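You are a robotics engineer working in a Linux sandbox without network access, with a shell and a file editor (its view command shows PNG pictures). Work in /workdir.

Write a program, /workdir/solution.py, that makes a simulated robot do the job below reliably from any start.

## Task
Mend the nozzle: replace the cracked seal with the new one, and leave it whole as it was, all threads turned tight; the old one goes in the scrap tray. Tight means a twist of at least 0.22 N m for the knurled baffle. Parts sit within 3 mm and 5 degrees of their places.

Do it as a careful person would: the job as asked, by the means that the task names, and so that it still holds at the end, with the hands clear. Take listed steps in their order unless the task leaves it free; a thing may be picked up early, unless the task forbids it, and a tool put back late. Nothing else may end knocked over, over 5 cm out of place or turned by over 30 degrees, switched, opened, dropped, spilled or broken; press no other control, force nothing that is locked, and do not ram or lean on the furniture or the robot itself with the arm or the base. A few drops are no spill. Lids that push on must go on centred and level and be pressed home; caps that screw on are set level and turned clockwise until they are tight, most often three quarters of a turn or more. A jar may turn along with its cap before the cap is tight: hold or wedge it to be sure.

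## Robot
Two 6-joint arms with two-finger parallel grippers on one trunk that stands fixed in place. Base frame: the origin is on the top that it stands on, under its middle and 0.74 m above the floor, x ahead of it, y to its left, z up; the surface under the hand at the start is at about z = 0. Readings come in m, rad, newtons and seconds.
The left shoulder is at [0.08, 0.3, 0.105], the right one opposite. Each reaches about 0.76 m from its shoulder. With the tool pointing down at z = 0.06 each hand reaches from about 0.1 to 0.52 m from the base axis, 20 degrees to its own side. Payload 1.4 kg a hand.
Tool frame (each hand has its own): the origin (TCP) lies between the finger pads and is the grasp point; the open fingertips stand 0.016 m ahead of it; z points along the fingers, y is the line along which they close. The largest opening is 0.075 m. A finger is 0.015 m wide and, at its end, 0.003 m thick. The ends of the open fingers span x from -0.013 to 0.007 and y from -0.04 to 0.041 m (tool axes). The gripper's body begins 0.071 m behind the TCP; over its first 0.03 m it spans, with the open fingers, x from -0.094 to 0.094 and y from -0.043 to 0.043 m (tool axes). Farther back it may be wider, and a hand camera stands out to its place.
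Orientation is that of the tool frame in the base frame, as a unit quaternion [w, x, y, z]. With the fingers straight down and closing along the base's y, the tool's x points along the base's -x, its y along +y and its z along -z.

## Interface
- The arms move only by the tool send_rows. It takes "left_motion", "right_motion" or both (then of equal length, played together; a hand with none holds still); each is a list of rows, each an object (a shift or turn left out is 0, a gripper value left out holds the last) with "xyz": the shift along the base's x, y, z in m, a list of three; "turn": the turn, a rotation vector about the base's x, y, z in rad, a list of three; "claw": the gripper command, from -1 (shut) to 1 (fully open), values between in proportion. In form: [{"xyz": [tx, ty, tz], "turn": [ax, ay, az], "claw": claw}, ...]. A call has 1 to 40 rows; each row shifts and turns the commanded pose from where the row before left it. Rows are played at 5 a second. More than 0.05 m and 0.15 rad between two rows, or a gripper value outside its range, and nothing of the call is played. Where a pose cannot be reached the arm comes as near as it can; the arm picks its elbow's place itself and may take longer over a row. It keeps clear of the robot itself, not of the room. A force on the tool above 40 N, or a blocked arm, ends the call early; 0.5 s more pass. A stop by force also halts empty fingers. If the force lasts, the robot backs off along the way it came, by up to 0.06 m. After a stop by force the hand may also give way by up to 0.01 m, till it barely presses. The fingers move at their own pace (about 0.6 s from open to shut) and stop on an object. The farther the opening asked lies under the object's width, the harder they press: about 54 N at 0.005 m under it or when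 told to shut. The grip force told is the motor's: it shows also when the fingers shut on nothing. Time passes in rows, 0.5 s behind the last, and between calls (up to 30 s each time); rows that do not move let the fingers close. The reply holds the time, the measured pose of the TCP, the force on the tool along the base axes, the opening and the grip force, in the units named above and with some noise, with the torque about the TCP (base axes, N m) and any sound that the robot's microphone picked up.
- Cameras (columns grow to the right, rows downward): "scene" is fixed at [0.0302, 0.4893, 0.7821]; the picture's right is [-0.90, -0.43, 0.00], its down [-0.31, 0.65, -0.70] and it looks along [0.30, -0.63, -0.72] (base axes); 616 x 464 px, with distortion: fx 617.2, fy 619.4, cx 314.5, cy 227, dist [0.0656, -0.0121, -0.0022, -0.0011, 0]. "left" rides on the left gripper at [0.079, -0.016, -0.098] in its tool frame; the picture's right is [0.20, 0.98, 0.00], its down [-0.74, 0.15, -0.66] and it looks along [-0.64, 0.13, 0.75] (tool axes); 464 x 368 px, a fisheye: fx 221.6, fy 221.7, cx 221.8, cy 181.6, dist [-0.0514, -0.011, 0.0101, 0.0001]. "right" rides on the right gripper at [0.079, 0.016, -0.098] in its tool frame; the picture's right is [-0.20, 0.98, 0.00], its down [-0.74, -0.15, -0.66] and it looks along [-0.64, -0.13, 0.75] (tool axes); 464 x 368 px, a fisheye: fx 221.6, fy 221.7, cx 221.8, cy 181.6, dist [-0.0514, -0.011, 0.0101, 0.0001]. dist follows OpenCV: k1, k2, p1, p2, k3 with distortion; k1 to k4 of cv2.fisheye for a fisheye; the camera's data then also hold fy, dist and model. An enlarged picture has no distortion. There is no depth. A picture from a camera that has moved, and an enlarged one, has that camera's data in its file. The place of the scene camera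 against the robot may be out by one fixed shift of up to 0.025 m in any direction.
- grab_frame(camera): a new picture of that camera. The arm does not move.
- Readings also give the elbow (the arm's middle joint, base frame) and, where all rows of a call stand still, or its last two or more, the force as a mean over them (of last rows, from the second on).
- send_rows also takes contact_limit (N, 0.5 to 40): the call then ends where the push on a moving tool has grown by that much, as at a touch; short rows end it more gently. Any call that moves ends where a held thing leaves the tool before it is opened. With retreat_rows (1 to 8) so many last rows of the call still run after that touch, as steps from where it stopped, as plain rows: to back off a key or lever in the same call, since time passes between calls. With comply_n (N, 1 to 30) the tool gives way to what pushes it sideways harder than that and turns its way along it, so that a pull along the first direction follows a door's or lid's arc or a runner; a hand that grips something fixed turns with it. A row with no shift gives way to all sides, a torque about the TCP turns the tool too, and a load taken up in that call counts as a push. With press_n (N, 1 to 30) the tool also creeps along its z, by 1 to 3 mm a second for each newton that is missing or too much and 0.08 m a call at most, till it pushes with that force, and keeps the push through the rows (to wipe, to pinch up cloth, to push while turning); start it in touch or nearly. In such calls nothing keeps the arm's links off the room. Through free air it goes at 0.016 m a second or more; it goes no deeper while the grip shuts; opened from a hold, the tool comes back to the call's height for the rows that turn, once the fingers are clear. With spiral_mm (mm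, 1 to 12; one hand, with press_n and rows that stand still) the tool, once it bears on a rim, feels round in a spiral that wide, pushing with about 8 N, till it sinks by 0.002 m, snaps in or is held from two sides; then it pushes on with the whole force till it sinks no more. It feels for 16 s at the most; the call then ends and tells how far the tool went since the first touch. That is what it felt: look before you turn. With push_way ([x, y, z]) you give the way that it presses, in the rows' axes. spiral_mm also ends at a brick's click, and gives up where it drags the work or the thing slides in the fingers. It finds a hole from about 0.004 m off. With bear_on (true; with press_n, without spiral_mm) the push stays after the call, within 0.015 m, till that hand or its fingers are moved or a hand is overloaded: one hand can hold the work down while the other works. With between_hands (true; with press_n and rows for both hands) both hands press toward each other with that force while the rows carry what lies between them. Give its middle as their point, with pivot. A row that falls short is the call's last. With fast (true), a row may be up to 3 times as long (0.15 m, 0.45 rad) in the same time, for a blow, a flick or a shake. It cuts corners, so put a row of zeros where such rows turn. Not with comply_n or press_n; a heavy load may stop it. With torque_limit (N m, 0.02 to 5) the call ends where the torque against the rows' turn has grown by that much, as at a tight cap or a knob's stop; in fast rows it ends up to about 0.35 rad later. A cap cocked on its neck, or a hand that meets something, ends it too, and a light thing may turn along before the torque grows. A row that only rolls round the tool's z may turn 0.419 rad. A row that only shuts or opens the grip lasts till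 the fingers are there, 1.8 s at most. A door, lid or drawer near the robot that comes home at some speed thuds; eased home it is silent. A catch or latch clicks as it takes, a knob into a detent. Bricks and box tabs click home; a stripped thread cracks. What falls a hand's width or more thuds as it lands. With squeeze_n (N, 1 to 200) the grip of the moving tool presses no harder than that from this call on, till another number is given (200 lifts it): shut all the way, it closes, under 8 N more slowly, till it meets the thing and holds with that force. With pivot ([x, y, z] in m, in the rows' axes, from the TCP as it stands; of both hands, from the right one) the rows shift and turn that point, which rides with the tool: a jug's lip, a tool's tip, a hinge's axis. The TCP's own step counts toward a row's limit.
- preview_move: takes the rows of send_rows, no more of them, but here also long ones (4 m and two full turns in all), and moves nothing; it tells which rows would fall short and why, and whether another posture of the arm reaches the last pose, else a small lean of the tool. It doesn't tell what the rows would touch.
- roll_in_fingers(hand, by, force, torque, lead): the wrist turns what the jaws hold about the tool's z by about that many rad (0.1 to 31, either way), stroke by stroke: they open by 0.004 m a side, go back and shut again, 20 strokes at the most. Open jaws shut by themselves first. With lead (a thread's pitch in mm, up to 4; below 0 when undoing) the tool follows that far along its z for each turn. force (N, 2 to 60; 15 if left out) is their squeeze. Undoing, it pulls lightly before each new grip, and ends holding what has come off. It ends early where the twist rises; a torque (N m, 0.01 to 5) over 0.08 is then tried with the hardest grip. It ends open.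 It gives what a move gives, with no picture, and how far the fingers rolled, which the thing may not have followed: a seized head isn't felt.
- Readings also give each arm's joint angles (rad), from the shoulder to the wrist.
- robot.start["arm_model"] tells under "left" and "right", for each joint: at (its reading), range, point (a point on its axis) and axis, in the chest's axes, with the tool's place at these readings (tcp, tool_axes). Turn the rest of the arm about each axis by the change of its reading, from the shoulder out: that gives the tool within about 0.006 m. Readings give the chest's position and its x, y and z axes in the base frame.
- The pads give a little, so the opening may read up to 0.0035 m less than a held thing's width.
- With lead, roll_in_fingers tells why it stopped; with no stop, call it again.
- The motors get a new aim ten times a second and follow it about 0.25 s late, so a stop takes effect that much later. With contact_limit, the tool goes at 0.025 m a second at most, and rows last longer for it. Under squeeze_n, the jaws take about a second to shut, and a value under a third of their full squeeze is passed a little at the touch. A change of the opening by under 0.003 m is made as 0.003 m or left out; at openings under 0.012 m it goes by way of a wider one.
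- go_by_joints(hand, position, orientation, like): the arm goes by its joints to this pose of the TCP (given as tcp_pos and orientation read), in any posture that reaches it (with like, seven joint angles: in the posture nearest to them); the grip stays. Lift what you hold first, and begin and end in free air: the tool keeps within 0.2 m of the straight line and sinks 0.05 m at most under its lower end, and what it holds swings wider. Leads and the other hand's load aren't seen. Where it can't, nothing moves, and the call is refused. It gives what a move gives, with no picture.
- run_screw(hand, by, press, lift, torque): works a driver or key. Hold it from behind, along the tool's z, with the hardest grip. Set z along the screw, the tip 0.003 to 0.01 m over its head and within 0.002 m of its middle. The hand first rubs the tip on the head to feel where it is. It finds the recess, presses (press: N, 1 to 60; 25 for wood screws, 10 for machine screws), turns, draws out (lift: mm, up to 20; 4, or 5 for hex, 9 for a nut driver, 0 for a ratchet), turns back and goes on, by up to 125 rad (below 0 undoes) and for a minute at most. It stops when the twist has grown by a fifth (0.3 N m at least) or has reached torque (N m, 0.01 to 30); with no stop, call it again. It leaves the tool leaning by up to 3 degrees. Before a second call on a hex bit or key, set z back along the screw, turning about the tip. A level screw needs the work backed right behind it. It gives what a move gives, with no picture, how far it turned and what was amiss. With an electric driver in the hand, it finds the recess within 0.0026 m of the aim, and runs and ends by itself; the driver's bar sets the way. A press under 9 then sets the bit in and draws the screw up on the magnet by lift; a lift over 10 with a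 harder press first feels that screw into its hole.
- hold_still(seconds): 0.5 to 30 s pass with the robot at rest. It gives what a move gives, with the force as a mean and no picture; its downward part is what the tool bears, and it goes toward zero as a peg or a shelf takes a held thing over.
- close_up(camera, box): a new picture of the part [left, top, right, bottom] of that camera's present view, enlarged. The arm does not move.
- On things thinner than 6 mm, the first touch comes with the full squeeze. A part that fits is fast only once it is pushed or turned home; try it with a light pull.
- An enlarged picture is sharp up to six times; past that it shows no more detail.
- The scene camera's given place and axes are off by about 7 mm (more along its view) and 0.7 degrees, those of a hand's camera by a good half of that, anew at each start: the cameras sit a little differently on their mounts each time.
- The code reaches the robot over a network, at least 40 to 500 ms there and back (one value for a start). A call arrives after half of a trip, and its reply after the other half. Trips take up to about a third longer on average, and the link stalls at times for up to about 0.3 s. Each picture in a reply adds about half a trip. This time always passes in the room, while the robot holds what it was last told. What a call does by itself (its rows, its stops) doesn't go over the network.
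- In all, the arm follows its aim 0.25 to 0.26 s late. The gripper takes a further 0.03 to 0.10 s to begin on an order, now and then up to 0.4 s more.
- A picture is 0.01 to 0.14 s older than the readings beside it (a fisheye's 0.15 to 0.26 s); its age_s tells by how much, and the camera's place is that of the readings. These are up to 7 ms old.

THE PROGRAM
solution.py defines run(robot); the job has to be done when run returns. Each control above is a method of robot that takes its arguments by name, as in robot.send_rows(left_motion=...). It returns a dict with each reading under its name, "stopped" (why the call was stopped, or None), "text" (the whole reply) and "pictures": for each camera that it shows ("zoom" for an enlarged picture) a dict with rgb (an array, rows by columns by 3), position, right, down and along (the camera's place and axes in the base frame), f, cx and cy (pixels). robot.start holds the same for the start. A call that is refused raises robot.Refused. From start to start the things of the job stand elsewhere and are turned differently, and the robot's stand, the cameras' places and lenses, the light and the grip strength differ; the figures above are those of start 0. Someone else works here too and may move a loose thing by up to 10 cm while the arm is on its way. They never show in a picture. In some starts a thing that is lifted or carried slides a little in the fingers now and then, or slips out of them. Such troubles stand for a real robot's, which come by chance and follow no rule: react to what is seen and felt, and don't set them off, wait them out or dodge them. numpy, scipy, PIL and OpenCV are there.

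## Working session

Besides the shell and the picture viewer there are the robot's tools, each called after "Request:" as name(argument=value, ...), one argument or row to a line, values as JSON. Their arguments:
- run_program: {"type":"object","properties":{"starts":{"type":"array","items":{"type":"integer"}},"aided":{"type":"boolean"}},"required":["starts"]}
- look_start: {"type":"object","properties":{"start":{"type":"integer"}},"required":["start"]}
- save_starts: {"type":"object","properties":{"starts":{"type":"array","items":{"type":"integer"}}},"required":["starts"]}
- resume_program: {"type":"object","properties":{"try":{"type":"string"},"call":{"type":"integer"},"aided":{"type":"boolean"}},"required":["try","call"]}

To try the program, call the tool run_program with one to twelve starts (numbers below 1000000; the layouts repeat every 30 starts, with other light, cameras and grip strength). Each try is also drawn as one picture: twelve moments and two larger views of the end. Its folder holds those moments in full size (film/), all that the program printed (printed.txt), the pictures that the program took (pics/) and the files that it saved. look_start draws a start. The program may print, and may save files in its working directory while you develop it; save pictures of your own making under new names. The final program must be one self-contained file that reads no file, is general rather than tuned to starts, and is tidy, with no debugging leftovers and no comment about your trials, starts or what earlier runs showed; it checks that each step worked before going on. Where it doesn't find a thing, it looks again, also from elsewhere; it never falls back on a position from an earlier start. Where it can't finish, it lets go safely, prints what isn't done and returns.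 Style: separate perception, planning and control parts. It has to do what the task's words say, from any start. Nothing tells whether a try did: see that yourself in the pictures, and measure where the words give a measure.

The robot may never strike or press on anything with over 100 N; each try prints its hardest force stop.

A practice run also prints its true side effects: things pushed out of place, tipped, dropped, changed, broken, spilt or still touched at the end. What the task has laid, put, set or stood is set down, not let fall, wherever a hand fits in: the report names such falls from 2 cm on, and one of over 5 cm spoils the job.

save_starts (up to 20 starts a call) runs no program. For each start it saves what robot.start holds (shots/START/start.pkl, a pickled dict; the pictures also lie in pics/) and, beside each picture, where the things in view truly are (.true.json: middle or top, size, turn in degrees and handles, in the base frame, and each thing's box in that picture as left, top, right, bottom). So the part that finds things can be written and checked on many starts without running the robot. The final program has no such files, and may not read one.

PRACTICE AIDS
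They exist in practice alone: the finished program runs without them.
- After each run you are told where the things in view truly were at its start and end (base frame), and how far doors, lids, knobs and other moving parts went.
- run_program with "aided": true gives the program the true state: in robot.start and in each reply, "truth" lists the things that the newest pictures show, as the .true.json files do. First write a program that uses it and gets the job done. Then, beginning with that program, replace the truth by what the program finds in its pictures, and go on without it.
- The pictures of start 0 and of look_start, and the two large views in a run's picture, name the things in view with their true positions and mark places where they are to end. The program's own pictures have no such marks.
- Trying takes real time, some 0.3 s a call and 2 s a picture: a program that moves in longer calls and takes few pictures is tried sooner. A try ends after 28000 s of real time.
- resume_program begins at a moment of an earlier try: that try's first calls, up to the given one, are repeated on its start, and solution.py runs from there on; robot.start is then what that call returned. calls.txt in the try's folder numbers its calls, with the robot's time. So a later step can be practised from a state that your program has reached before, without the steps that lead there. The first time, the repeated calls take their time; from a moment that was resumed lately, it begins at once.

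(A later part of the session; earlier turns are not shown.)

View /workdir/tmp/m2.png

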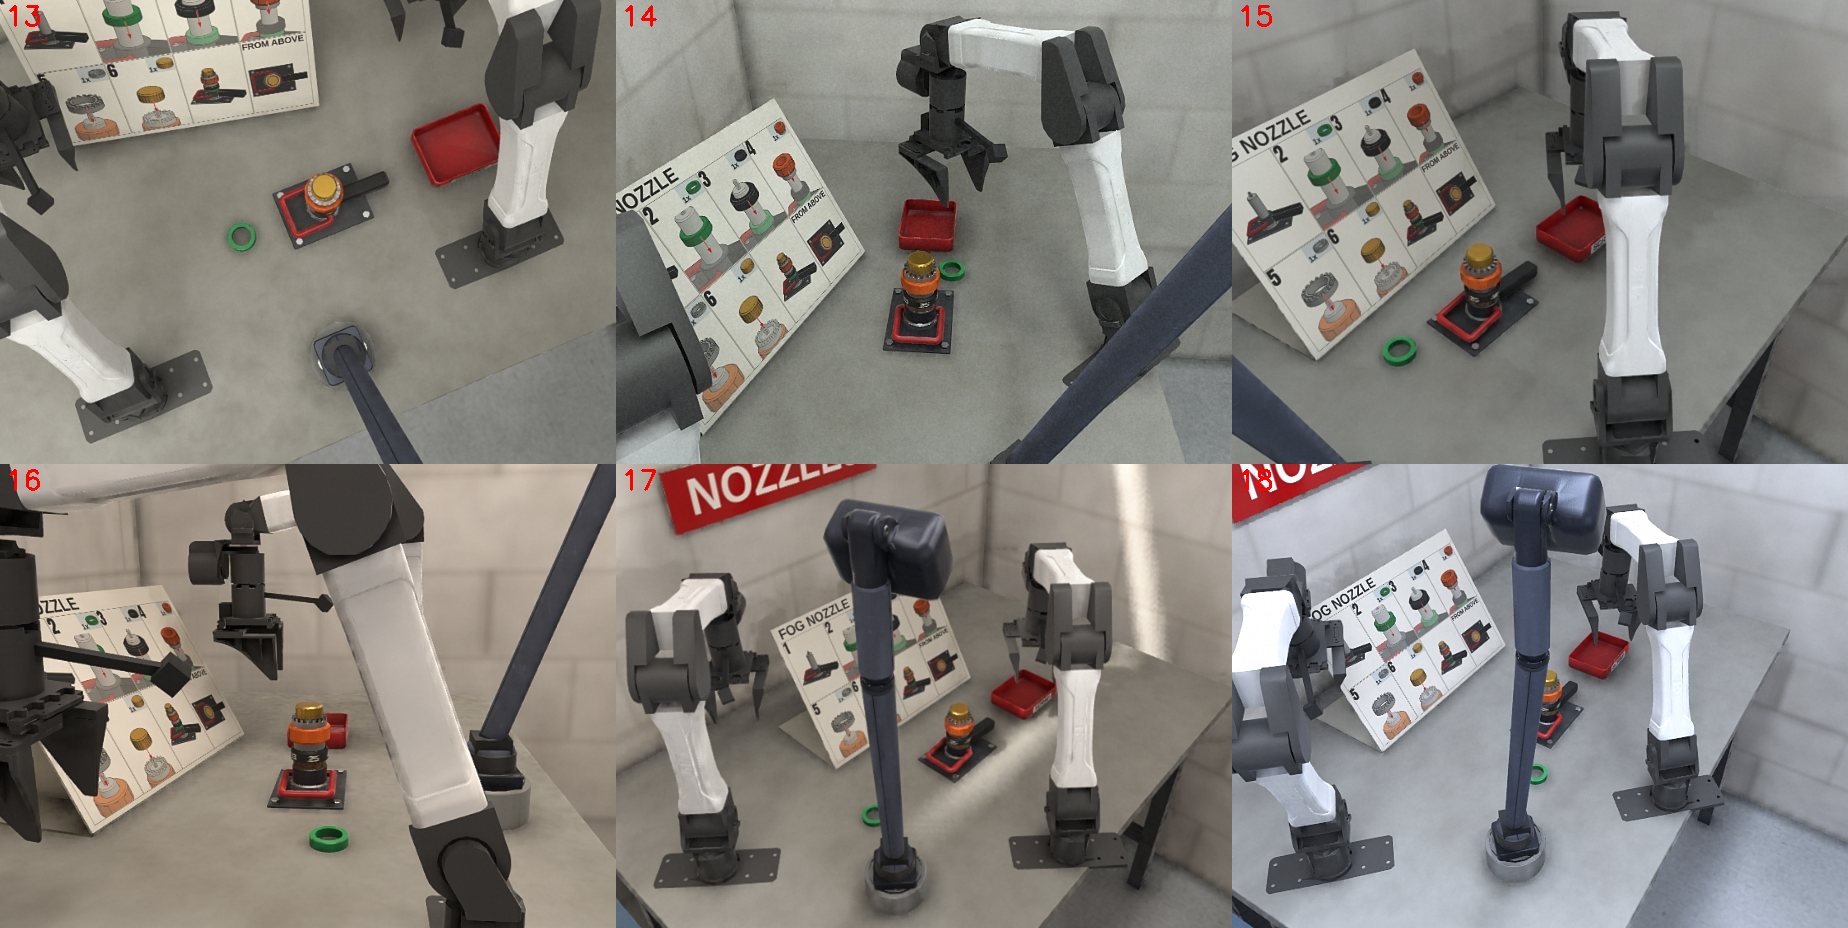

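View /workdir/tmp/m3.png

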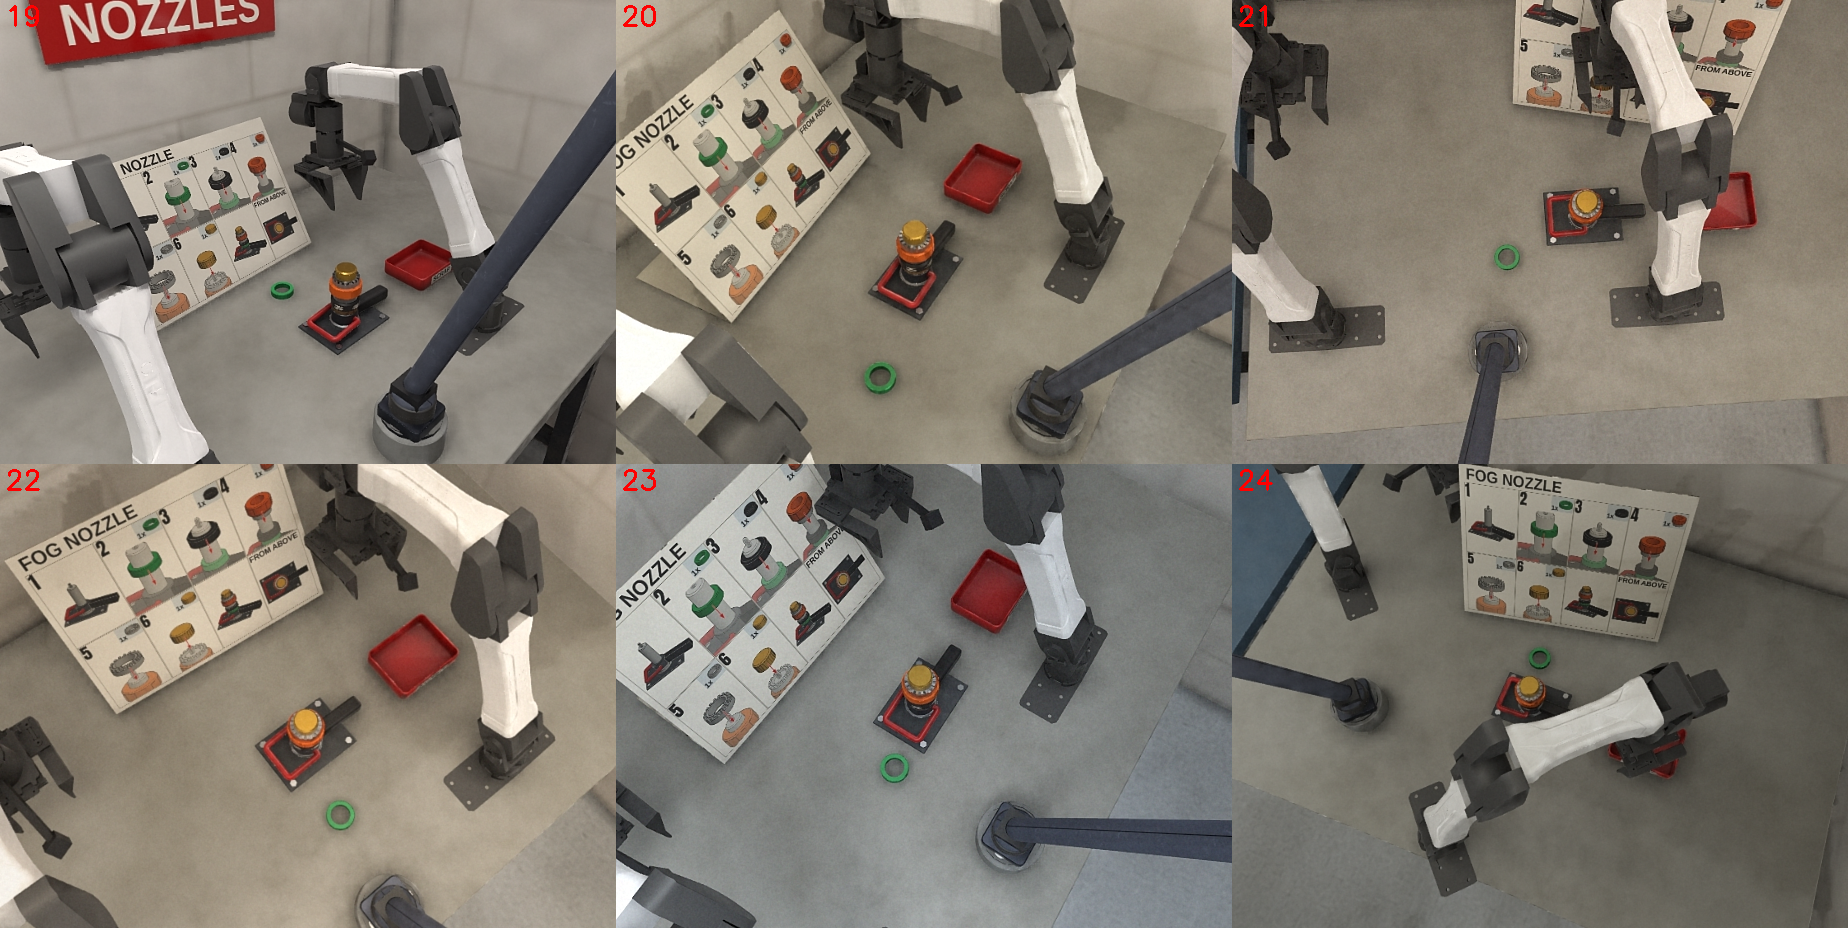

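View /workdir/tmp/m4.png

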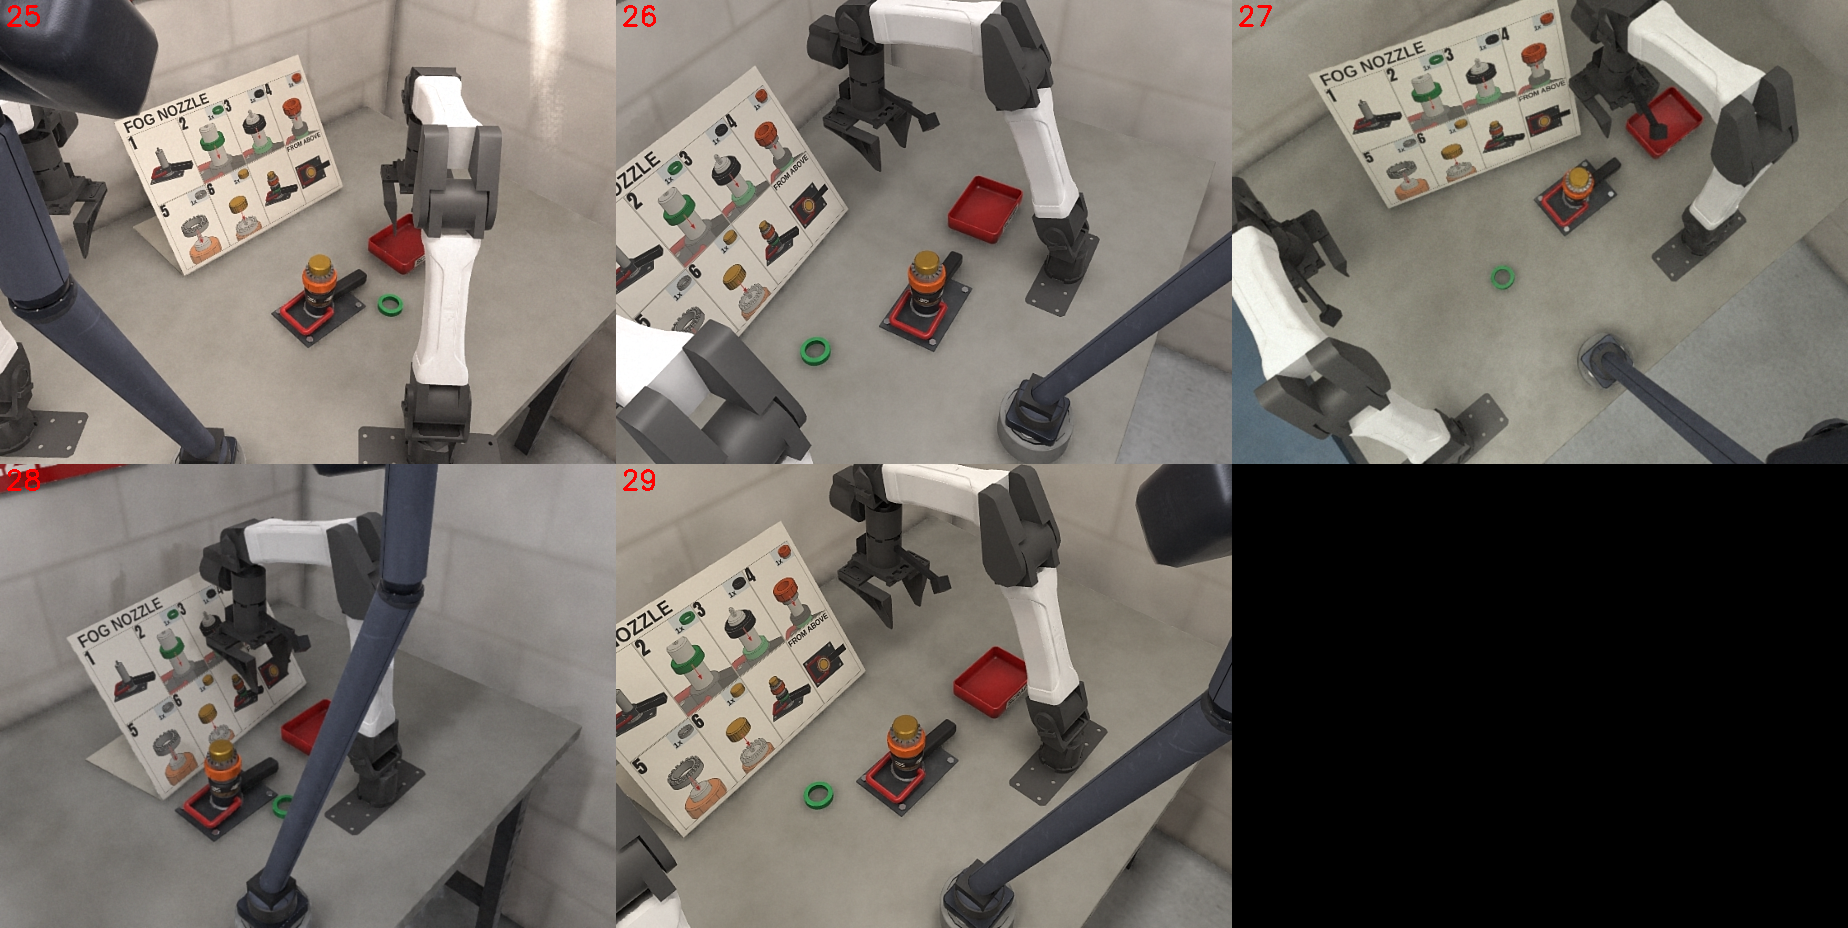

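```bash
cd /workdir; cat > solution.py <<'E'
import numpy as np, cv2
def run(robot):
    print(robot.start.keys())
    print(robot.start.get('truth'))
    for box in ([60,100,260,250],[190,100,390,250],[60,220,260,370],[190,180,390,330],[270,225,400,360]):
        r=robot.close_up(camera='scene',box=box)
        print(r['text'])
        print({k:(v if k!='rgb' else v.shape) for k,v in r['pictures']['zoom'].items()})
    r=robot.grab_frame(camera='right')
    print(r.keys()); print(r['text'])
    r=robot.hold_still(seconds=0.5)
    print(r.keys()); print(r['text'])
    r=robot.send_rows(right_motion=[{'xyz':[0,0,0.01]}])
    print(r.keys(), r['pictures'].keys()); print(r['text'])
    print([a for a in dir(robot) if not a.startswith('_')])
E
```

```text
(no output)
```

Request:
run_program(
  starts=[29],
  aided=true,
)

```text
start 29: the program ran to its end; ended at 3 s after 8 calls; force stops 0; side effects: none; picture: runs/003_start29/film.png
truly, at the start (base frame, m): new seal middle [0.304, 0.012, 0.006], turned -11.0 degrees; flow ring middle [0.23, -0.115, 0.054], turned -90.0 degrees; pattern sleeve middle [0.23, -0.115, 0.078], turned -90.0 degrees; toothed ring middle [0.23, -0.115, 0.1], turned -90.0 degrees; knurled baffle middle [0.23, -0.115, 0.114], turned -90.0 degrees; cracked seal middle [0.23, -0.115, 0.042], turned -90.0 degrees; scrap tray top [0.235, -0.355, 0.004], turned -90.0 degrees; scrap tray middle [0.235, -0.355, 0.015], turned -90.0 degrees; leaflet middle [0.516, -0.011, 0.133], turned -85.0 degrees
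truly, at the end (base frame, m): new seal middle [0.304, 0.012, 0.006], turned -11.0 degrees; flow ring middle [0.23, -0.115, 0.054], turned -90.0 degrees; pattern sleeve middle [0.23, -0.115, 0.078], turned -90.0 degrees; toothed ring middle [0.23, -0.115, 0.1], turned -90.0 degrees; knurled baffle middle [0.23, -0.115, 0.114], turned -90.0 degrees; cracked seal middle [0.23, -0.115, 0.042], turned -90.0 degrees; scrap tray top [0.235, -0.355, 0.004], turned -90.0 degrees; scrap tray middle [0.235, -0.355, 0.015], turned -90.0 degrees; leaflet middle [0.516, -0.011, 0.133], turned -85.0 degrees
'taken', 'truth', 'pictures'])
taken
dict_keys(['stopped', 'text', 'time_s', 'left_tcp_pos', 'left_orientation', 'left_force', 'left_mean force', 'left_torque', 'left_finger_gap', 'left_grasp_force', 'left_joint angles', 'left_elbow', 'right_tcp_pos', 'right_orientation', 'right_force', 'right_mean force', 'right_torque', 'right_finger_gap', 'right_grasp_force', 'right_joint angles', 'right_elbow', 'chest position', 'chest axes', 'truth', 'pictures'])
time_s: 2.0
left_tcp_pos: [0.3994, 0.2964, 0.13]
left_orientation: [0.004, -0.005, 1.0, -0.005]
left_force: [-0.2, 0.2, -0.1]
left_mean force: [-0.11, -0.08, -0.39]
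left_torque: [-0.03, 0.0, -0.01]
left_finger_gap: 0.0749
left_grasp_force: 0.0
left_joint angles: [0.003, 0.431, 0.0, 1.276, 1.426, 1.56, 0.012]
left_elbow: [0.191, 0.2989, 0.345]
right_tcp_pos: [0.3997, -0.2968, 0.1305]
right_orientation: [0.004, 0.004, 1.0, 0.004]
right_force: [-0.3, -0.1, 0.4]
right_mean force: [0.18, -0.06, 0.1]
right_torque: [-0.02, -0.02, 0.01]
right_finger_gap: 0.0749
right_grasp_force: 0.1
right_joint angles: [0.005, 0.433, 0.0, 1.272, 1.429, 1.564, 0.014]
right_elbow: [0.1909, -0.299, 0.3452]
chest position: [-0.0001, 0.0001, 0.1051]
chest axes: [[1.0, 0.0, 0.0], [0.0, 1.0, 0.0], [0.0, 0.0, 1.0]]
dict_keys(['stopped', 'text', 'time_s', 'left_tcp_pos', 'left_orientation', 'left_force', 'left_torque', 'left_finger_gap', 'left_grasp_force', 'left_joint angles', 'left_elbow', 'right_tcp_pos', 'right_orientation', 'right_force', 'right_torque', 'right_finger_gap', 'right_grasp_force', 'right_joint angles', 'right_elbow', "right joints allow a turn about the tool's z of", 'chest position', 'chest axes', 'truth', 'pictures']) dict_keys([])
time_s: 2.8
left_tcp_pos: [0.3994, 0.2964, 0.13]
left_orientation: [0.004, -0.005, 1.0, -0.005]
left_force: [-0.9, -1.0, -0.5]
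left_torque: [-0.01, -0.01, 0.0]
left_finger_gap: 0.0749
left_grasp_force: 0.1
left_joint angles: [0.003, 0.431, 0.0, 1.276, 1.426, 1.56, 0.012]
left_elbow: [0.191, 0.2989, 0.345]
right_tcp_pos: [0.4012, -0.2964, 0.1392]
right_orientation: [0.009, 0.003, 1.0, 0.003]
right_force: [-4.5, -0.2, -2.7]
right_torque: [0.0, -0.03, 0.02]
right_finger_gap: 0.0749
right_grasp_force: 0.0
right_joint angles: [0.007, 0.435, 0.0, 1.234, 1.456, 1.564, 0.014]
right_elbow: [0.1909, -0.299, 0.344]
right joints allow a turn about the tool's z of: [2.094, -2.094]
chest position: [-0.0001, 0.0001, 0.1051]
chest axes: [[1.0, 0.0, 0.0], [0.0, 1.0, 0.0], [0.0, 0.0, 1.0]]
['Refused', 'start']
```

```bash
cd /workdir; ls -R runs/003_start29; cat runs/003_start29/calls.txt; head -c 5000 runs/003_start29/printed.txt; cd runs/003_start29/pics; python3 -c "
import cv2,glob,numpy as np
fs=sorted(glob.glob('*zoom*.png'))
ims=[cv2.imread(f) for f in fs]
print([i.shape for i in ims])
"
```

```text
runs/003_start29:
calls.txt
film
film.png
pics
printed.txt
solution.py

runs/003_start29/film:
00_0s.png
01_0s.png
02_0s.png
03_0s.png
04_0s.png
05_0s.png
06_3s.png
07_3s.png
08_3s.png
09_3s.png
10_3s.png
11_3s.png

runs/003_start29/pics:
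000_left.json
000_left.png
000_right.json
000_right.png
000_scene.json
000_scene.png
001_zoom.json
001_zoom.png
002_zoom.json
002_zoom.png
003_zoom.json
003_zoom.png
004_zoom.json
004_zoom.png
005_zoom.json
005_zoom.png
006_right.json
006_right.png
1 0.1 s close_up
2 0.2 s close_up
3 0.4 s close_up
4 0.5 s close_up
5 0.7 s close_up
6 0.8 s grab_frame
7 2.0 s hold_still
8 2.8 s send_rows
dict_keys(['stopped', 'text', 'time_s', 'left_tcp_pos', 'left_orientation', 'left_force', 'left_torque', 'left_finger_gap', 'left_grasp_force', 'left_joint angles', 'left_elbow', 'right_tcp_pos', 'right_orientation', 'right_force', 'right_torque', 'right_finger_gap', 'right_grasp_force', 'right_joint angles', 'right_elbow', 'chest position', 'chest axes', 'truth', 'pictures', 'arm_model'])
[{'name': 'new seal', 'centre': [0.304, 0.012, 0.006], 'size': [0.045, 0.045, 0.011], 'yaw': -11.0, 'tilt': 0, 'foot_top_z': [0.0, 0.011]}, {'name': 'flow ring', 'centre': [0.23, -0.115, 0.054], 'size': [0.052, 0.052, 0.015], 'yaw': -90.0, 'tilt': 0, 'foot_top_z': [0.047, 0.062]}, {'name': 'pattern sleeve', 'centre': [0.23, -0.115, 0.078], 'size': [0.057, 0.057, 0.032], 'yaw': -90.0, 'tilt': 0, 'foot_top_z': [0.062, 0.094]}, {'name': 'toothed ring', 'centre': [0.23, -0.115, 0.1], 'size': [0.048, 0.048, 0.012], 'yaw': -90.0, 'tilt': 0, 'foot_top_z': [0.094, 0.106]}, {'name': 'knurled baffle', 'centre': [0.23, -0.115, 0.114], 'size': [0.037, 0.037, 0.016], 'yaw': -90.0, 'tilt': 0, 'foot_top_z': [0.106, 0.122]}, {'name': 'cracked seal', 'centre': [0.23, -0.115, 0.042], 'size': [0.045, 0.045, 0.011], 'yaw': -90.0, 'tilt': 0, 'foot_top_z': [0.036, 0.047]}, {'name': 'scrap tray', 'top': [0.235, -0.355, 0.004], 'size': [0.12, 0.09], 'yaw': -90.0}, {'name': 'scrap tray', 'centre': [0.235, -0.355, 0.015], 'size':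 [0.13, 0.1, 0.03], 'yaw': -90.0, 'tilt': 0, 'foot_top_z': [0.0, 0.03]}, {'name': 'leaflet', 'centre': [0.516, -0.011, 0.133], 'size': [0.42, 0.193, 0.265], 'yaw': -85.0, 'tilt': 0, 'foot_top_z': [0.0, 0.265]}]
3.10 times; it has an f, cx and cy of its own
{'position': array([-0.1771,  0.3105,  0.8483]), 'right': array([-0.7546, -0.6562,  0.    ]), 'down': array([-0.4814,  0.5535, -0.6796]), 'along': array([ 0.446 , -0.5128, -0.7335]), 'f': 1934.5, 'cx': 782.3, 'cy': 390.7, 'age_s': 0.062, 'rgb': (462, 616, 3)}
3.09 times; it has an f, cx and cy of its own
{'position': array([-0.1771,  0.3105,  0.8483]), 'right': array([-0.7546, -0.6562,  0.    ]), 'down': array([-0.4814,  0.5535, -0.6796]), 'along': array([ 0.446 , -0.5128, -0.7335]), 'f': 1924.0, 'cx': 383.0, 'cy': 390.0, 'age_s': 0.078, 'rgb': (462, 616, 3)}
3.10 times; it has an f, cx and cy of its own
{'position': array([-0.1771,  0.3105,  0.8483]), 'right': array([-0.7546, -0.6562,  0.    ]), 'down': array([-0.4814,  0.5535, -0.6796]), 'along': array([ 0.446 , -0.5128, -0.7335]), 'f': 1931.3, 'cx': 781.7, 'cy': 21.5, 'age_s': 0.094, 'rgb': (462, 616, 3)}
3.09 times; it has an f, cx and cy of its own
{'position': array([-0.1771,  0.3105,  0.8483]), 'right': array([-0.7546, -0.6562,  0.    ]), 'down': array([-0.4814,  0.5535, -0.6796]), 'along': array([ 0.446 , -0.5128, -0.7335]), 'f': 1924.0, 'cx': 383.0, 'cy': 144.8, 'age_s': 0.053, 'rgb': (462, 616, 3)}
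3.44 times; it has an f, cx and cy of its own
{'position': array([-0.1771,  0.3105,  0.8483]), 'right': array([-0.7546, -0.6562,  0.    ]), 'down': array([-0.4814,  0.5535, -0.6796]), 'along': array([ 0.446 , -0.5128, -0.7335]), 'f': 2144.6, 'cx': 237.4, 'cy': 6.6, 'age_s': 0.069, 'rgb': (462, 616, 3)}
dict_keys(['stopped', 'text', 'taken', 'truth', 'pictures'])
taken
dict_keys(['stopped', 'text', 'time_s', 'left_tcp_pos', 'left_orientation', 'left_force', 'left_mean force', 'left_torque', 'left_finger_gap', 'left_grasp_force', 'left_joint angles', 'left_elbow', 'right_tcp_pos', 'right_orientation', 'right_force', 'right_mean force', 'right_torque', 'right_finger_gap', 'right_grasp_force', 'right_joint angles', 'right_elbow', 'chest position', 'chest axes', 'truth', 'pictures'])
time_s: 2.0
left_tcp_pos: [0.3994, 0.2964, 0.13]
left_orientation: [0.004, -0.005, 1.0, -0.005]
left_force: [-0.2, 0.2, -0.1]
left_mean force: [-0.11, -0.08, -0.39]
left_torque: [-0.03, 0.0, -0.01]
left_finger_gap: 0.0749
left_grasp_force: 0.0
left_joint angles: [0.003, 0.431, 0.0, 1.276, 1.426, 1.56, 0.012]
left_elbow: [0.191, 0.2989, 0.345]
right_tcp_pos: [0.3997, -0.2968, 0.1305]
right_orientation: [0.004, 0.004, 1.0, 0.004]
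right_force: [-0.3, -0.1, 0.4]
right_mean force: [0.18, -0.06, 0.1]
right_torque: [-0.02, -0.02, 0.01]
right_finger_gap: 0.0749
right_grasp_force: 0.1
right_joint angles: [0.005, 0.433, 0.0, 1.272, 1.429, 1.564, 0.014]
right_elbow: [0.1909, -0.299, 0.3452]
chest position: [-0.0001, 0.0001, 0.1051]
chest axes: [[1.0, 0.0, 0.0], [0.0, 1.0, 0.0], [0.0, 0.0, 1.0]]
dict_keys(['stopped', 'text', 'time_s', 'left_tcp_pos', 'left_orientation', 'left_force', 'left_torque', 'left_finger_gap', 'left_grasp_force', 'left_joint angles', 'left_elbow', 'right_tcp_pos', 'right_orientation', 'right_force', 'right_torque', 'right_finger_gap', 'right_grasp_force', 'right_joint angles', 'right_elbow', "right joints allow a turn about the tool's z of", 'chest position', 'chest axes', 'truth', 'pictures']) dict_keys([])
time_s: 2.8
left_tcp_pos: [0.3994, 0.2964, 0.13]
left_orientation: [0.004, -0.005, 1.0, -0.005]
left_force: [-0.9, -1.0, -0.[(462, 616, 3), (462, 616, 3), (462, 616, 3), (462, 616, 3), (462, 616, 3)]
```

```bash
cd /workdir/runs/003_start29/pics; python3 -c "
import cv2,glob,numpy as np
fs=sorted(glob.glob('*zoom*.png'))
ims=[cv2.imread(f) for f in fs]
ims.append(ims[-1]*0)
cv2.imwrite('/workdir/tmp/a.png',np.vstack([np.hstack([ims[0],ims[1],ims[4]]),np.hstack([ims[2],ims[3],ims[5]])]))
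"
```

```text
(no output)
```

View /workdir/tmp/a.png

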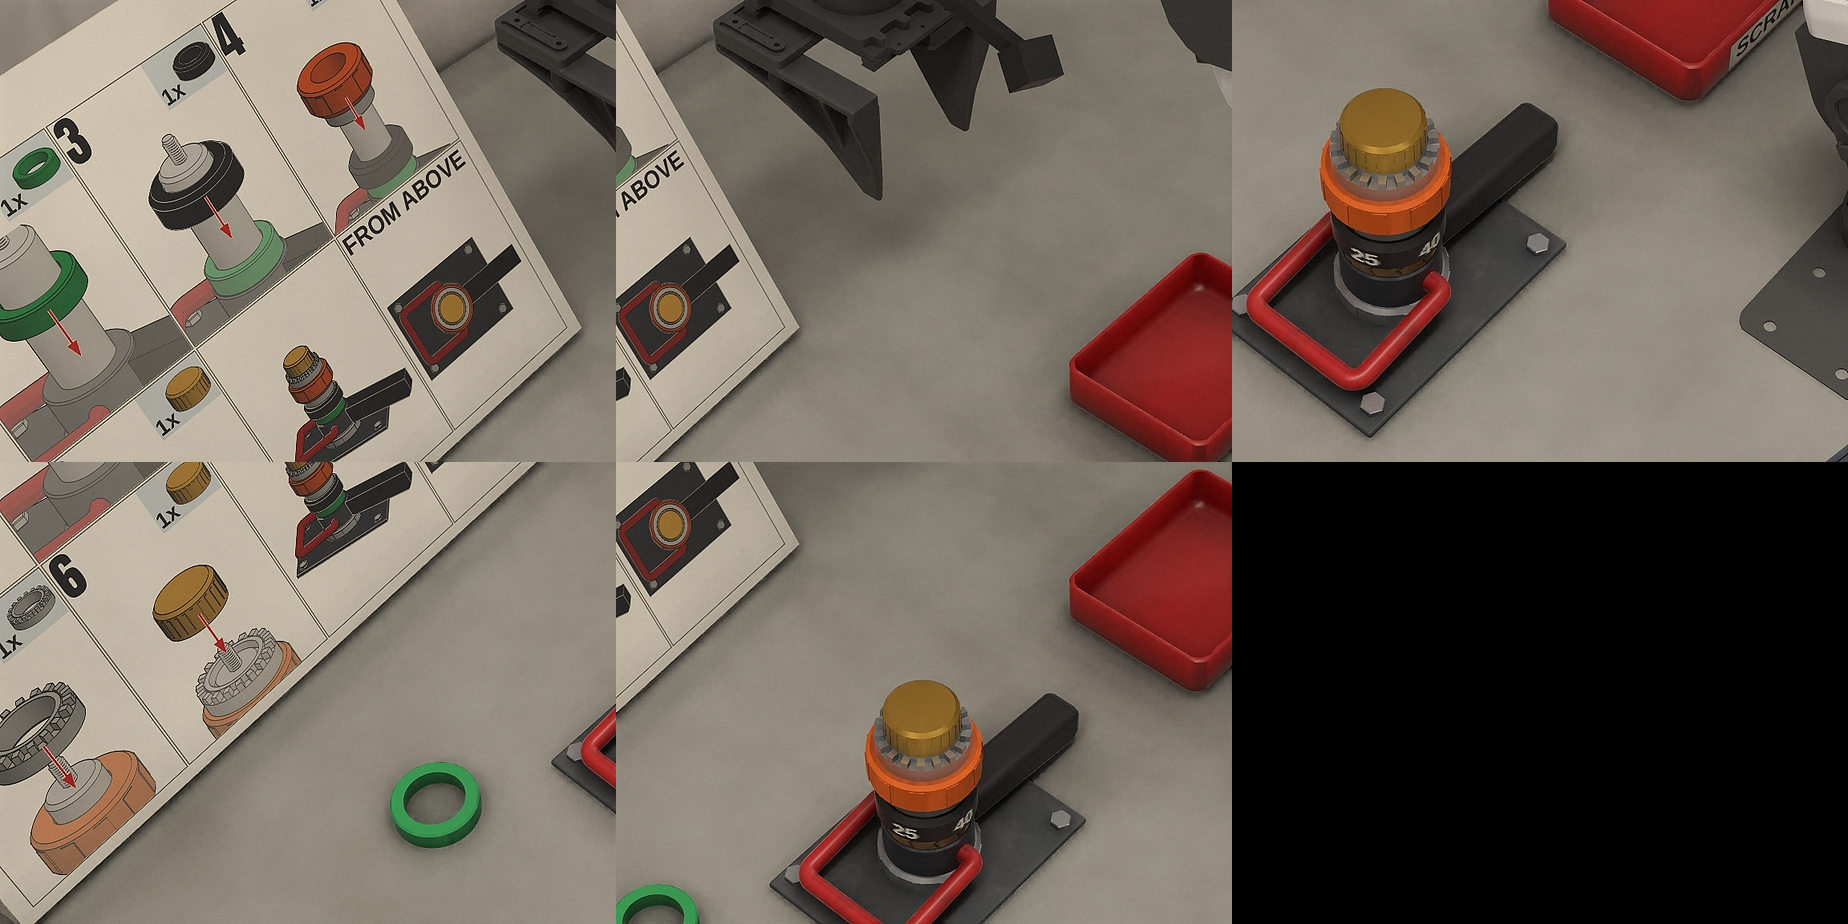

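```bash
cd /workdir; mkdir -p dev; cat > dev/base.py <<'E'
import numpy as np, cv2, pickle
from scipy.spatial.transform import Rotation as Rot
np.set_printoptions(precision=4,suppress=True,linewidth=200)
def quat_R(q): return Rot.from_quat([q[1],q[2],q[3],q[0]]).as_matrix()
def rv(R): return Rot.from_matrix(R).as_rotvec()
def Rv(v): return Rot.from_rotvec(v).as_matrix()
DOWN=np.diag([-1.,1,-1])
def down(yaw): return Rv([0,0,yaw])@DOWN
class Arm:
    def __init__(s,robot,side):
        s.robot=robot; s.side=side; s.take(robot.start); s.cp=s.p.copy(); s.cR=s.R.copy()
    def take(s,r):
        s.r=r; k=s.side
        s.p=np.array(r[k+'_tcp_pos']); s.R=quat_R(r[k+'_orientation']); s.f=np.array(r[k+'_force']); s.tq=np.array(r[k+'_torque'])
        s.gap=r[k+'_finger_gap']; s.q=np.array(r[k+'_joint angles']); s.gf=r[k+'_grasp_force']
        return r
    def rel(s,d=(0,0,0),t=(0,0,0),step=0.03,astep=0.12,claw=None,pad=0,**kw):
        d=np.array(d,float); t=np.array(t,float)
        n=int(max(1,np.ceil(np.linalg.norm(d)/step),np.ceil(np.linalg.norm(t)/astep)))
        rows=[{'xyz':list(map(float,d/n)),'turn':list(map(float,t/n))} for i in range(n)]
        if claw is not None: rows[0]['claw']=claw
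        rows+=[{'xyz':[0,0,0]}]*pad
        r=s.take(s.robot.send_rows(**{s.side+'_motion':rows},**kw))
        s.cp=s.cp+d; s.cR=Rv(t)@s.cR
        if r['stopped']: print('STOPPED',r['stopped'])
        return r
    def to(s,p,R,n=1,**kw):
        for i in range(n):
            s.rel(np.array(p)-s.p,rv(R@s.R.T),**kw)
    def show(s,tag=''):
        print(tag,'p',s.p,'rot',np.degrees(rv(s.R@DOWN.T)).round(2),'cmd-p',((s.cp-s.p)*1000).round(1),'cmd-R',np.degrees(rv(s.cR@s.R.T)).round(2),'f',s.f,'tq',s.tq,'gap',s.gap,'gf',s.gf,'q',s.q)
def truth(r,name):
    for t in r['truth']:
        if t['name']==name and 'centre' in t: return t
LOG=[]
def snap(robot,cam,box=None,tag='',arm=None):
    r=robot.grab_frame(camera=cam) if box is None else robot.close_up(camera=cam,box=[int(b) for b in box])
    pic=r['pictures'][cam if box is None else 'zoom']
    LOG.append(dict(tag=tag,cam=cam,box=box,pic=pic,truth=r.get('truth'),p=None if arm is None else arm.p.copy(),R=None if arm is None else arm.R.copy(),gap=None if arm is None else arm.gap,q=None if arm is None else arm.q.copy()))
    return r
def save(): pickle.dump(LOG,open('log.pkl','wb'))
E
cat > dev/e1.py <<'E'
def run(robot):
    a=Arm(robot,'right'); a.show('start')
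    N=np.array(truth(robot.start,'knurled baffle')['centre'])
    yaw=np.arctan2(N[1]+0.3,N[0]-0.06)
    a.to([0.3,-0.28,0.165],down(0)); a.show('a')
    a.to([N[0],N[1],0.165],down(yaw)); a.show('b')
    a.rel(pad=3); a.show('zero')
    a.to([N[0],N[1],0.165],down(yaw)); a.show('c')
    a.to([N[0],N[1],0.165],down(yaw)); a.show('d')
    print(a.r['text'])
    snap(robot,'right',arm=a)
    snap(robot,'right',[132,40,332,240],arm=a)
    snap(robot,'right',[182,80,282,180],arm=a)
    snap(robot,'scene')
    a.to([N[0],N[1],0.145],down(yaw),n=2); a.show('e')
    snap(robot,'right',arm=a)
    snap(robot,'right',[132,40,332,240],arm=a)
    a.rel([0,0,0.02])
    a.to([N[0]+0.06*np.cos(yaw),N[1]+0.06*np.sin(yaw),0.16],down(yaw),n=2); a.show('e')
    snap(robot,'right',arm=a)
    a.to([N[0]-0.05*np.cos(yaw),N[1]-0.05*np.sin(yaw),0.16],down(yaw),n=2); a.show('e')
    snap(robot,'right',arm=a)
    save()
E
cat dev/base.py dev/e1.py > solution.py
```

```text
(no output)
```

Request:
run_program(
  starts=[29],
  aided=true,
)

```text
start 29: the program ran to its end; ended at 14 s after 20 calls; force stops 0; side effects: none; picture: runs/004_start29/film.png
truly, at the start (base frame, m): new seal middle [0.304, 0.012, 0.006], turned -11.0 degrees; flow ring middle [0.23, -0.115, 0.054], turned -90.0 degrees; pattern sleeve middle [0.23, -0.115, 0.078], turned -90.0 degrees; toothed ring middle [0.23, -0.115, 0.1], turned -90.0 degrees; knurled baffle middle [0.23, -0.115, 0.114], turned -90.0 degrees; cracked seal middle [0.23, -0.115, 0.042], turned -90.0 degrees; scrap tray top [0.235, -0.355, 0.004], turned -90.0 degrees; scrap tray middle [0.235, -0.355, 0.015], turned -90.0 degrees; leaflet middle [0.516, -0.011, 0.133], turned -85.0 degrees
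truly, at the end (base frame, m): new seal middle [0.304, 0.012, 0.006], turned -11.0 degrees; flow ring middle [0.23, -0.115, 0.054], turned -90.0 degrees; pattern sleeve middle [0.23, -0.115, 0.078], turned -90.0 degrees; toothed ring middle [0.23, -0.115, 0.1], turned -90.0 degrees; knurled baffle middle [0.23, -0.115, 0.114], turned -90.0 degrees; cracked seal middle [0.23, -0.115, 0.042], turned -90.0 degrees; scrap tray top [0.235, -0.355, 0.004], turned -90.0 degrees; scrap tray middle [0.235, -0.355, 0.015], turned -90.0 degrees; leaflet middle [0.516, -0.011, 0.133], turned -85.0 degrees
1.272 1.429 1.566 0.014]
a p [ 0.3027 -0.2798  0.1652] rot [ 0.34 -0.34  0.46] cmd-p [-2.7 -0.2 -0.2] cmd-R [-0.34  0.34 -0.46] f [ 3.8 -0.7  2.1] tq [ 0.   -0.08  0.06] gap 0.0749 gf 0.1 q [0.068 0.063 0.    1.6   1.471 1.564 0.059]
b p [ 0.2271 -0.1145  0.1637] rot [-0.24  0.12 46.16] cmd-p [ 0.2 -0.7  1.1] cmd-R [-0.23 -0.03  0.8 ] f [-2.8 -2.8 -2.5] tq [ 0.03 -0.01 -0.04] gap 0.0749 gf 0.1 q [0.834 0.094 0.    1.574 1.477 1.574 0.028]
zero p [ 0.2264 -0.1145  0.1639] rot [-0.35  0.24 46.31] cmd-p [ 0.9 -0.7  0.9] cmd-R [-0.08 -0.09  0.65] f [-2.4 -2.8 -2. ] tq [ 0.05 -0.01 -0.01] gap 0.0749 gf 0.1 q [0.836 0.094 0.    1.573 1.48  1.574 0.028]
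c p [ 0.2303 -0.1154  0.1647] rot [-0.12  0.   47.18] cmd-p [ 0.6 -0.3  1.2] cmd-R [ 0.03 -0.05  0.89] f [-3.5 -2.6 -3.1] tq [ 0.02 -0.02 -0.06] gap 0.0749 gf 0.1 q [0.827 0.098 0.    1.564 1.48  1.573 0.003]
d p [ 0.2306 -0.1155  0.1649] rot [-0.12  0.   47.54] cmd-p [0.  0.2 1.3] cmd-R [ 0.13 -0.    0.77] f [-2.2 -1.2 -2.9] tq [ 0.03 -0.03 -0.06] gap 0.0749 gf 0.0 q [ 0.827  0.098  0.     1.564  1.48   1.573 -0.005]
time_s: 6.5
left_tcp_pos: [0.3994, 0.2964, 0.13]
left_orientation: [0.004, -0.005, 1.0, -0.005]
left_force: [-0.8, 0.1, -0.4]
left_torque: [0.01, -0.03, -0.01]
left_finger_gap: 0.0749
left_grasp_force: 0.0
left_joint angles: [0.003, 0.431, 0.0, 1.276, 1.426, 1.56, 0.012]
left_elbow: [0.191, 0.299, 0.345]
right_tcp_pos: [0.2306, -0.1155, 0.1649]
right_orientation: [0.0, -0.403, 0.915, -0.001]
right_force: [-2.2, -1.2, -2.9]
right_torque: [0.03, -0.03, -0.06]
right_finger_gap: 0.0749
right_grasp_force: 0.0
right_joint angles: [0.827, 0.098, 0.0, 1.564, 1.48, 1.573, -0.005]
right_elbow: [0.0911, -0.2659, 0.3681]
right joints allow a turn about the tool's z of: [2.094, -2.094]
chest position: [-0.0001, 0.0001, 0.1051]
chest axes: [[1.0, 0.0, 0.0], [0.0, 1.0, 0.0], [0.0, 0.0, 1.0]]
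e p [ 0.2311 -0.114   0.145 ] rot [ 0.24 -0.59 47.54] cmd-p [ 1.7  2.4 -0.8] cmd-R [ 0.67 -0.4   0.43] f [3.3 3.5 2.2] tq [-0.05  0.02 -0.02] gap 0.0749 gf 0.1 q [ 0.827  0.086  0.     1.656  1.389  1.571 -0.003]
e p [ 0.2696 -0.0716  0.1603] rot [-0.35  0.47 47.39] cmd-p [-0.4 -0.5  0.3] cmd-R [-0.14  0.63  0.18] f [-5.4 -3.7 -3.7] tq [ 0.02 -0.06 -0.02] gap 0.0749 gf 0.0 q [0.829 0.342 0.    1.283 1.527 1.573 0.   ]
e p [ 0.1956 -0.1538  0.161 ] rot [ 0.    0.24 47.65] cmd-p [-0.3  2.6 -0.3] cmd-R [ 0.83 -0.45 -0.27] f [2.9 1.4 2.8] tq [-0.1  -0.01  0.06] gap 0.0749 gf 0.1 q [ 0.824 -0.098  0.     1.777  1.466  1.571 -0.009]
```

```bash
cd /workdir; ls runs/004_start29 runs/004_start29/pics; cat > tmp/mlog.py <<'E'
import sys,pickle,numpy as np,cv2
# usage: mlog.py log.pkl cols [indices]
L=pickle.load(open(sys.argv[1],'rb')); cols=int(sys.argv[2])
idx=[int(a) for a in sys.argv[3:]] or range(len(L))
ims=[]
for i in idx:
    im=L[i]['pic']['rgb'][:,:,::-1]
    c=np.zeros((464,616,3),np.uint8); s=min(616/im.shape[1],464/im.shape[0]); im=cv2.resize(im,None,fx=s,fy=s,interpolation=cv2.INTER_CUBIC)
    c[:im.shape[0],:im.shape[1]]=im[:464,:616]; cv2.putText(c,f"{i} {L[i]['tag']}",(5,20),0,0.6,(255,255,0),2); ims.append(c)
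while len(ims)%cols: ims.append(ims[0]*0)
cv2.imwrite('/workdir/tmp/a.png',np.vstack([np.hstack(ims[k:k+cols]) for k in range(0,len(ims),cols)]))
E
python3 tmp/mlog.py runs/004_start29/log.pkl 3
```

```text
runs/004_start29:
calls.txt
film
film.png
log.pkl
pics
printed.txt
solution.py

runs/004_start29/pics:
000_left.json
000_left.png
000_right.json
000_right.png
000_scene.json
000_scene.png
007_right.json
007_right.png
008_zoom.json
008_zoom.png
009_zoom.json
009_zoom.png
010_scene.json
010_scene.png
013_right.json
013_right.png
014_zoom.json
014_zoom.png
018_right.json
018_right.png
022_right.json
022_right.png
```

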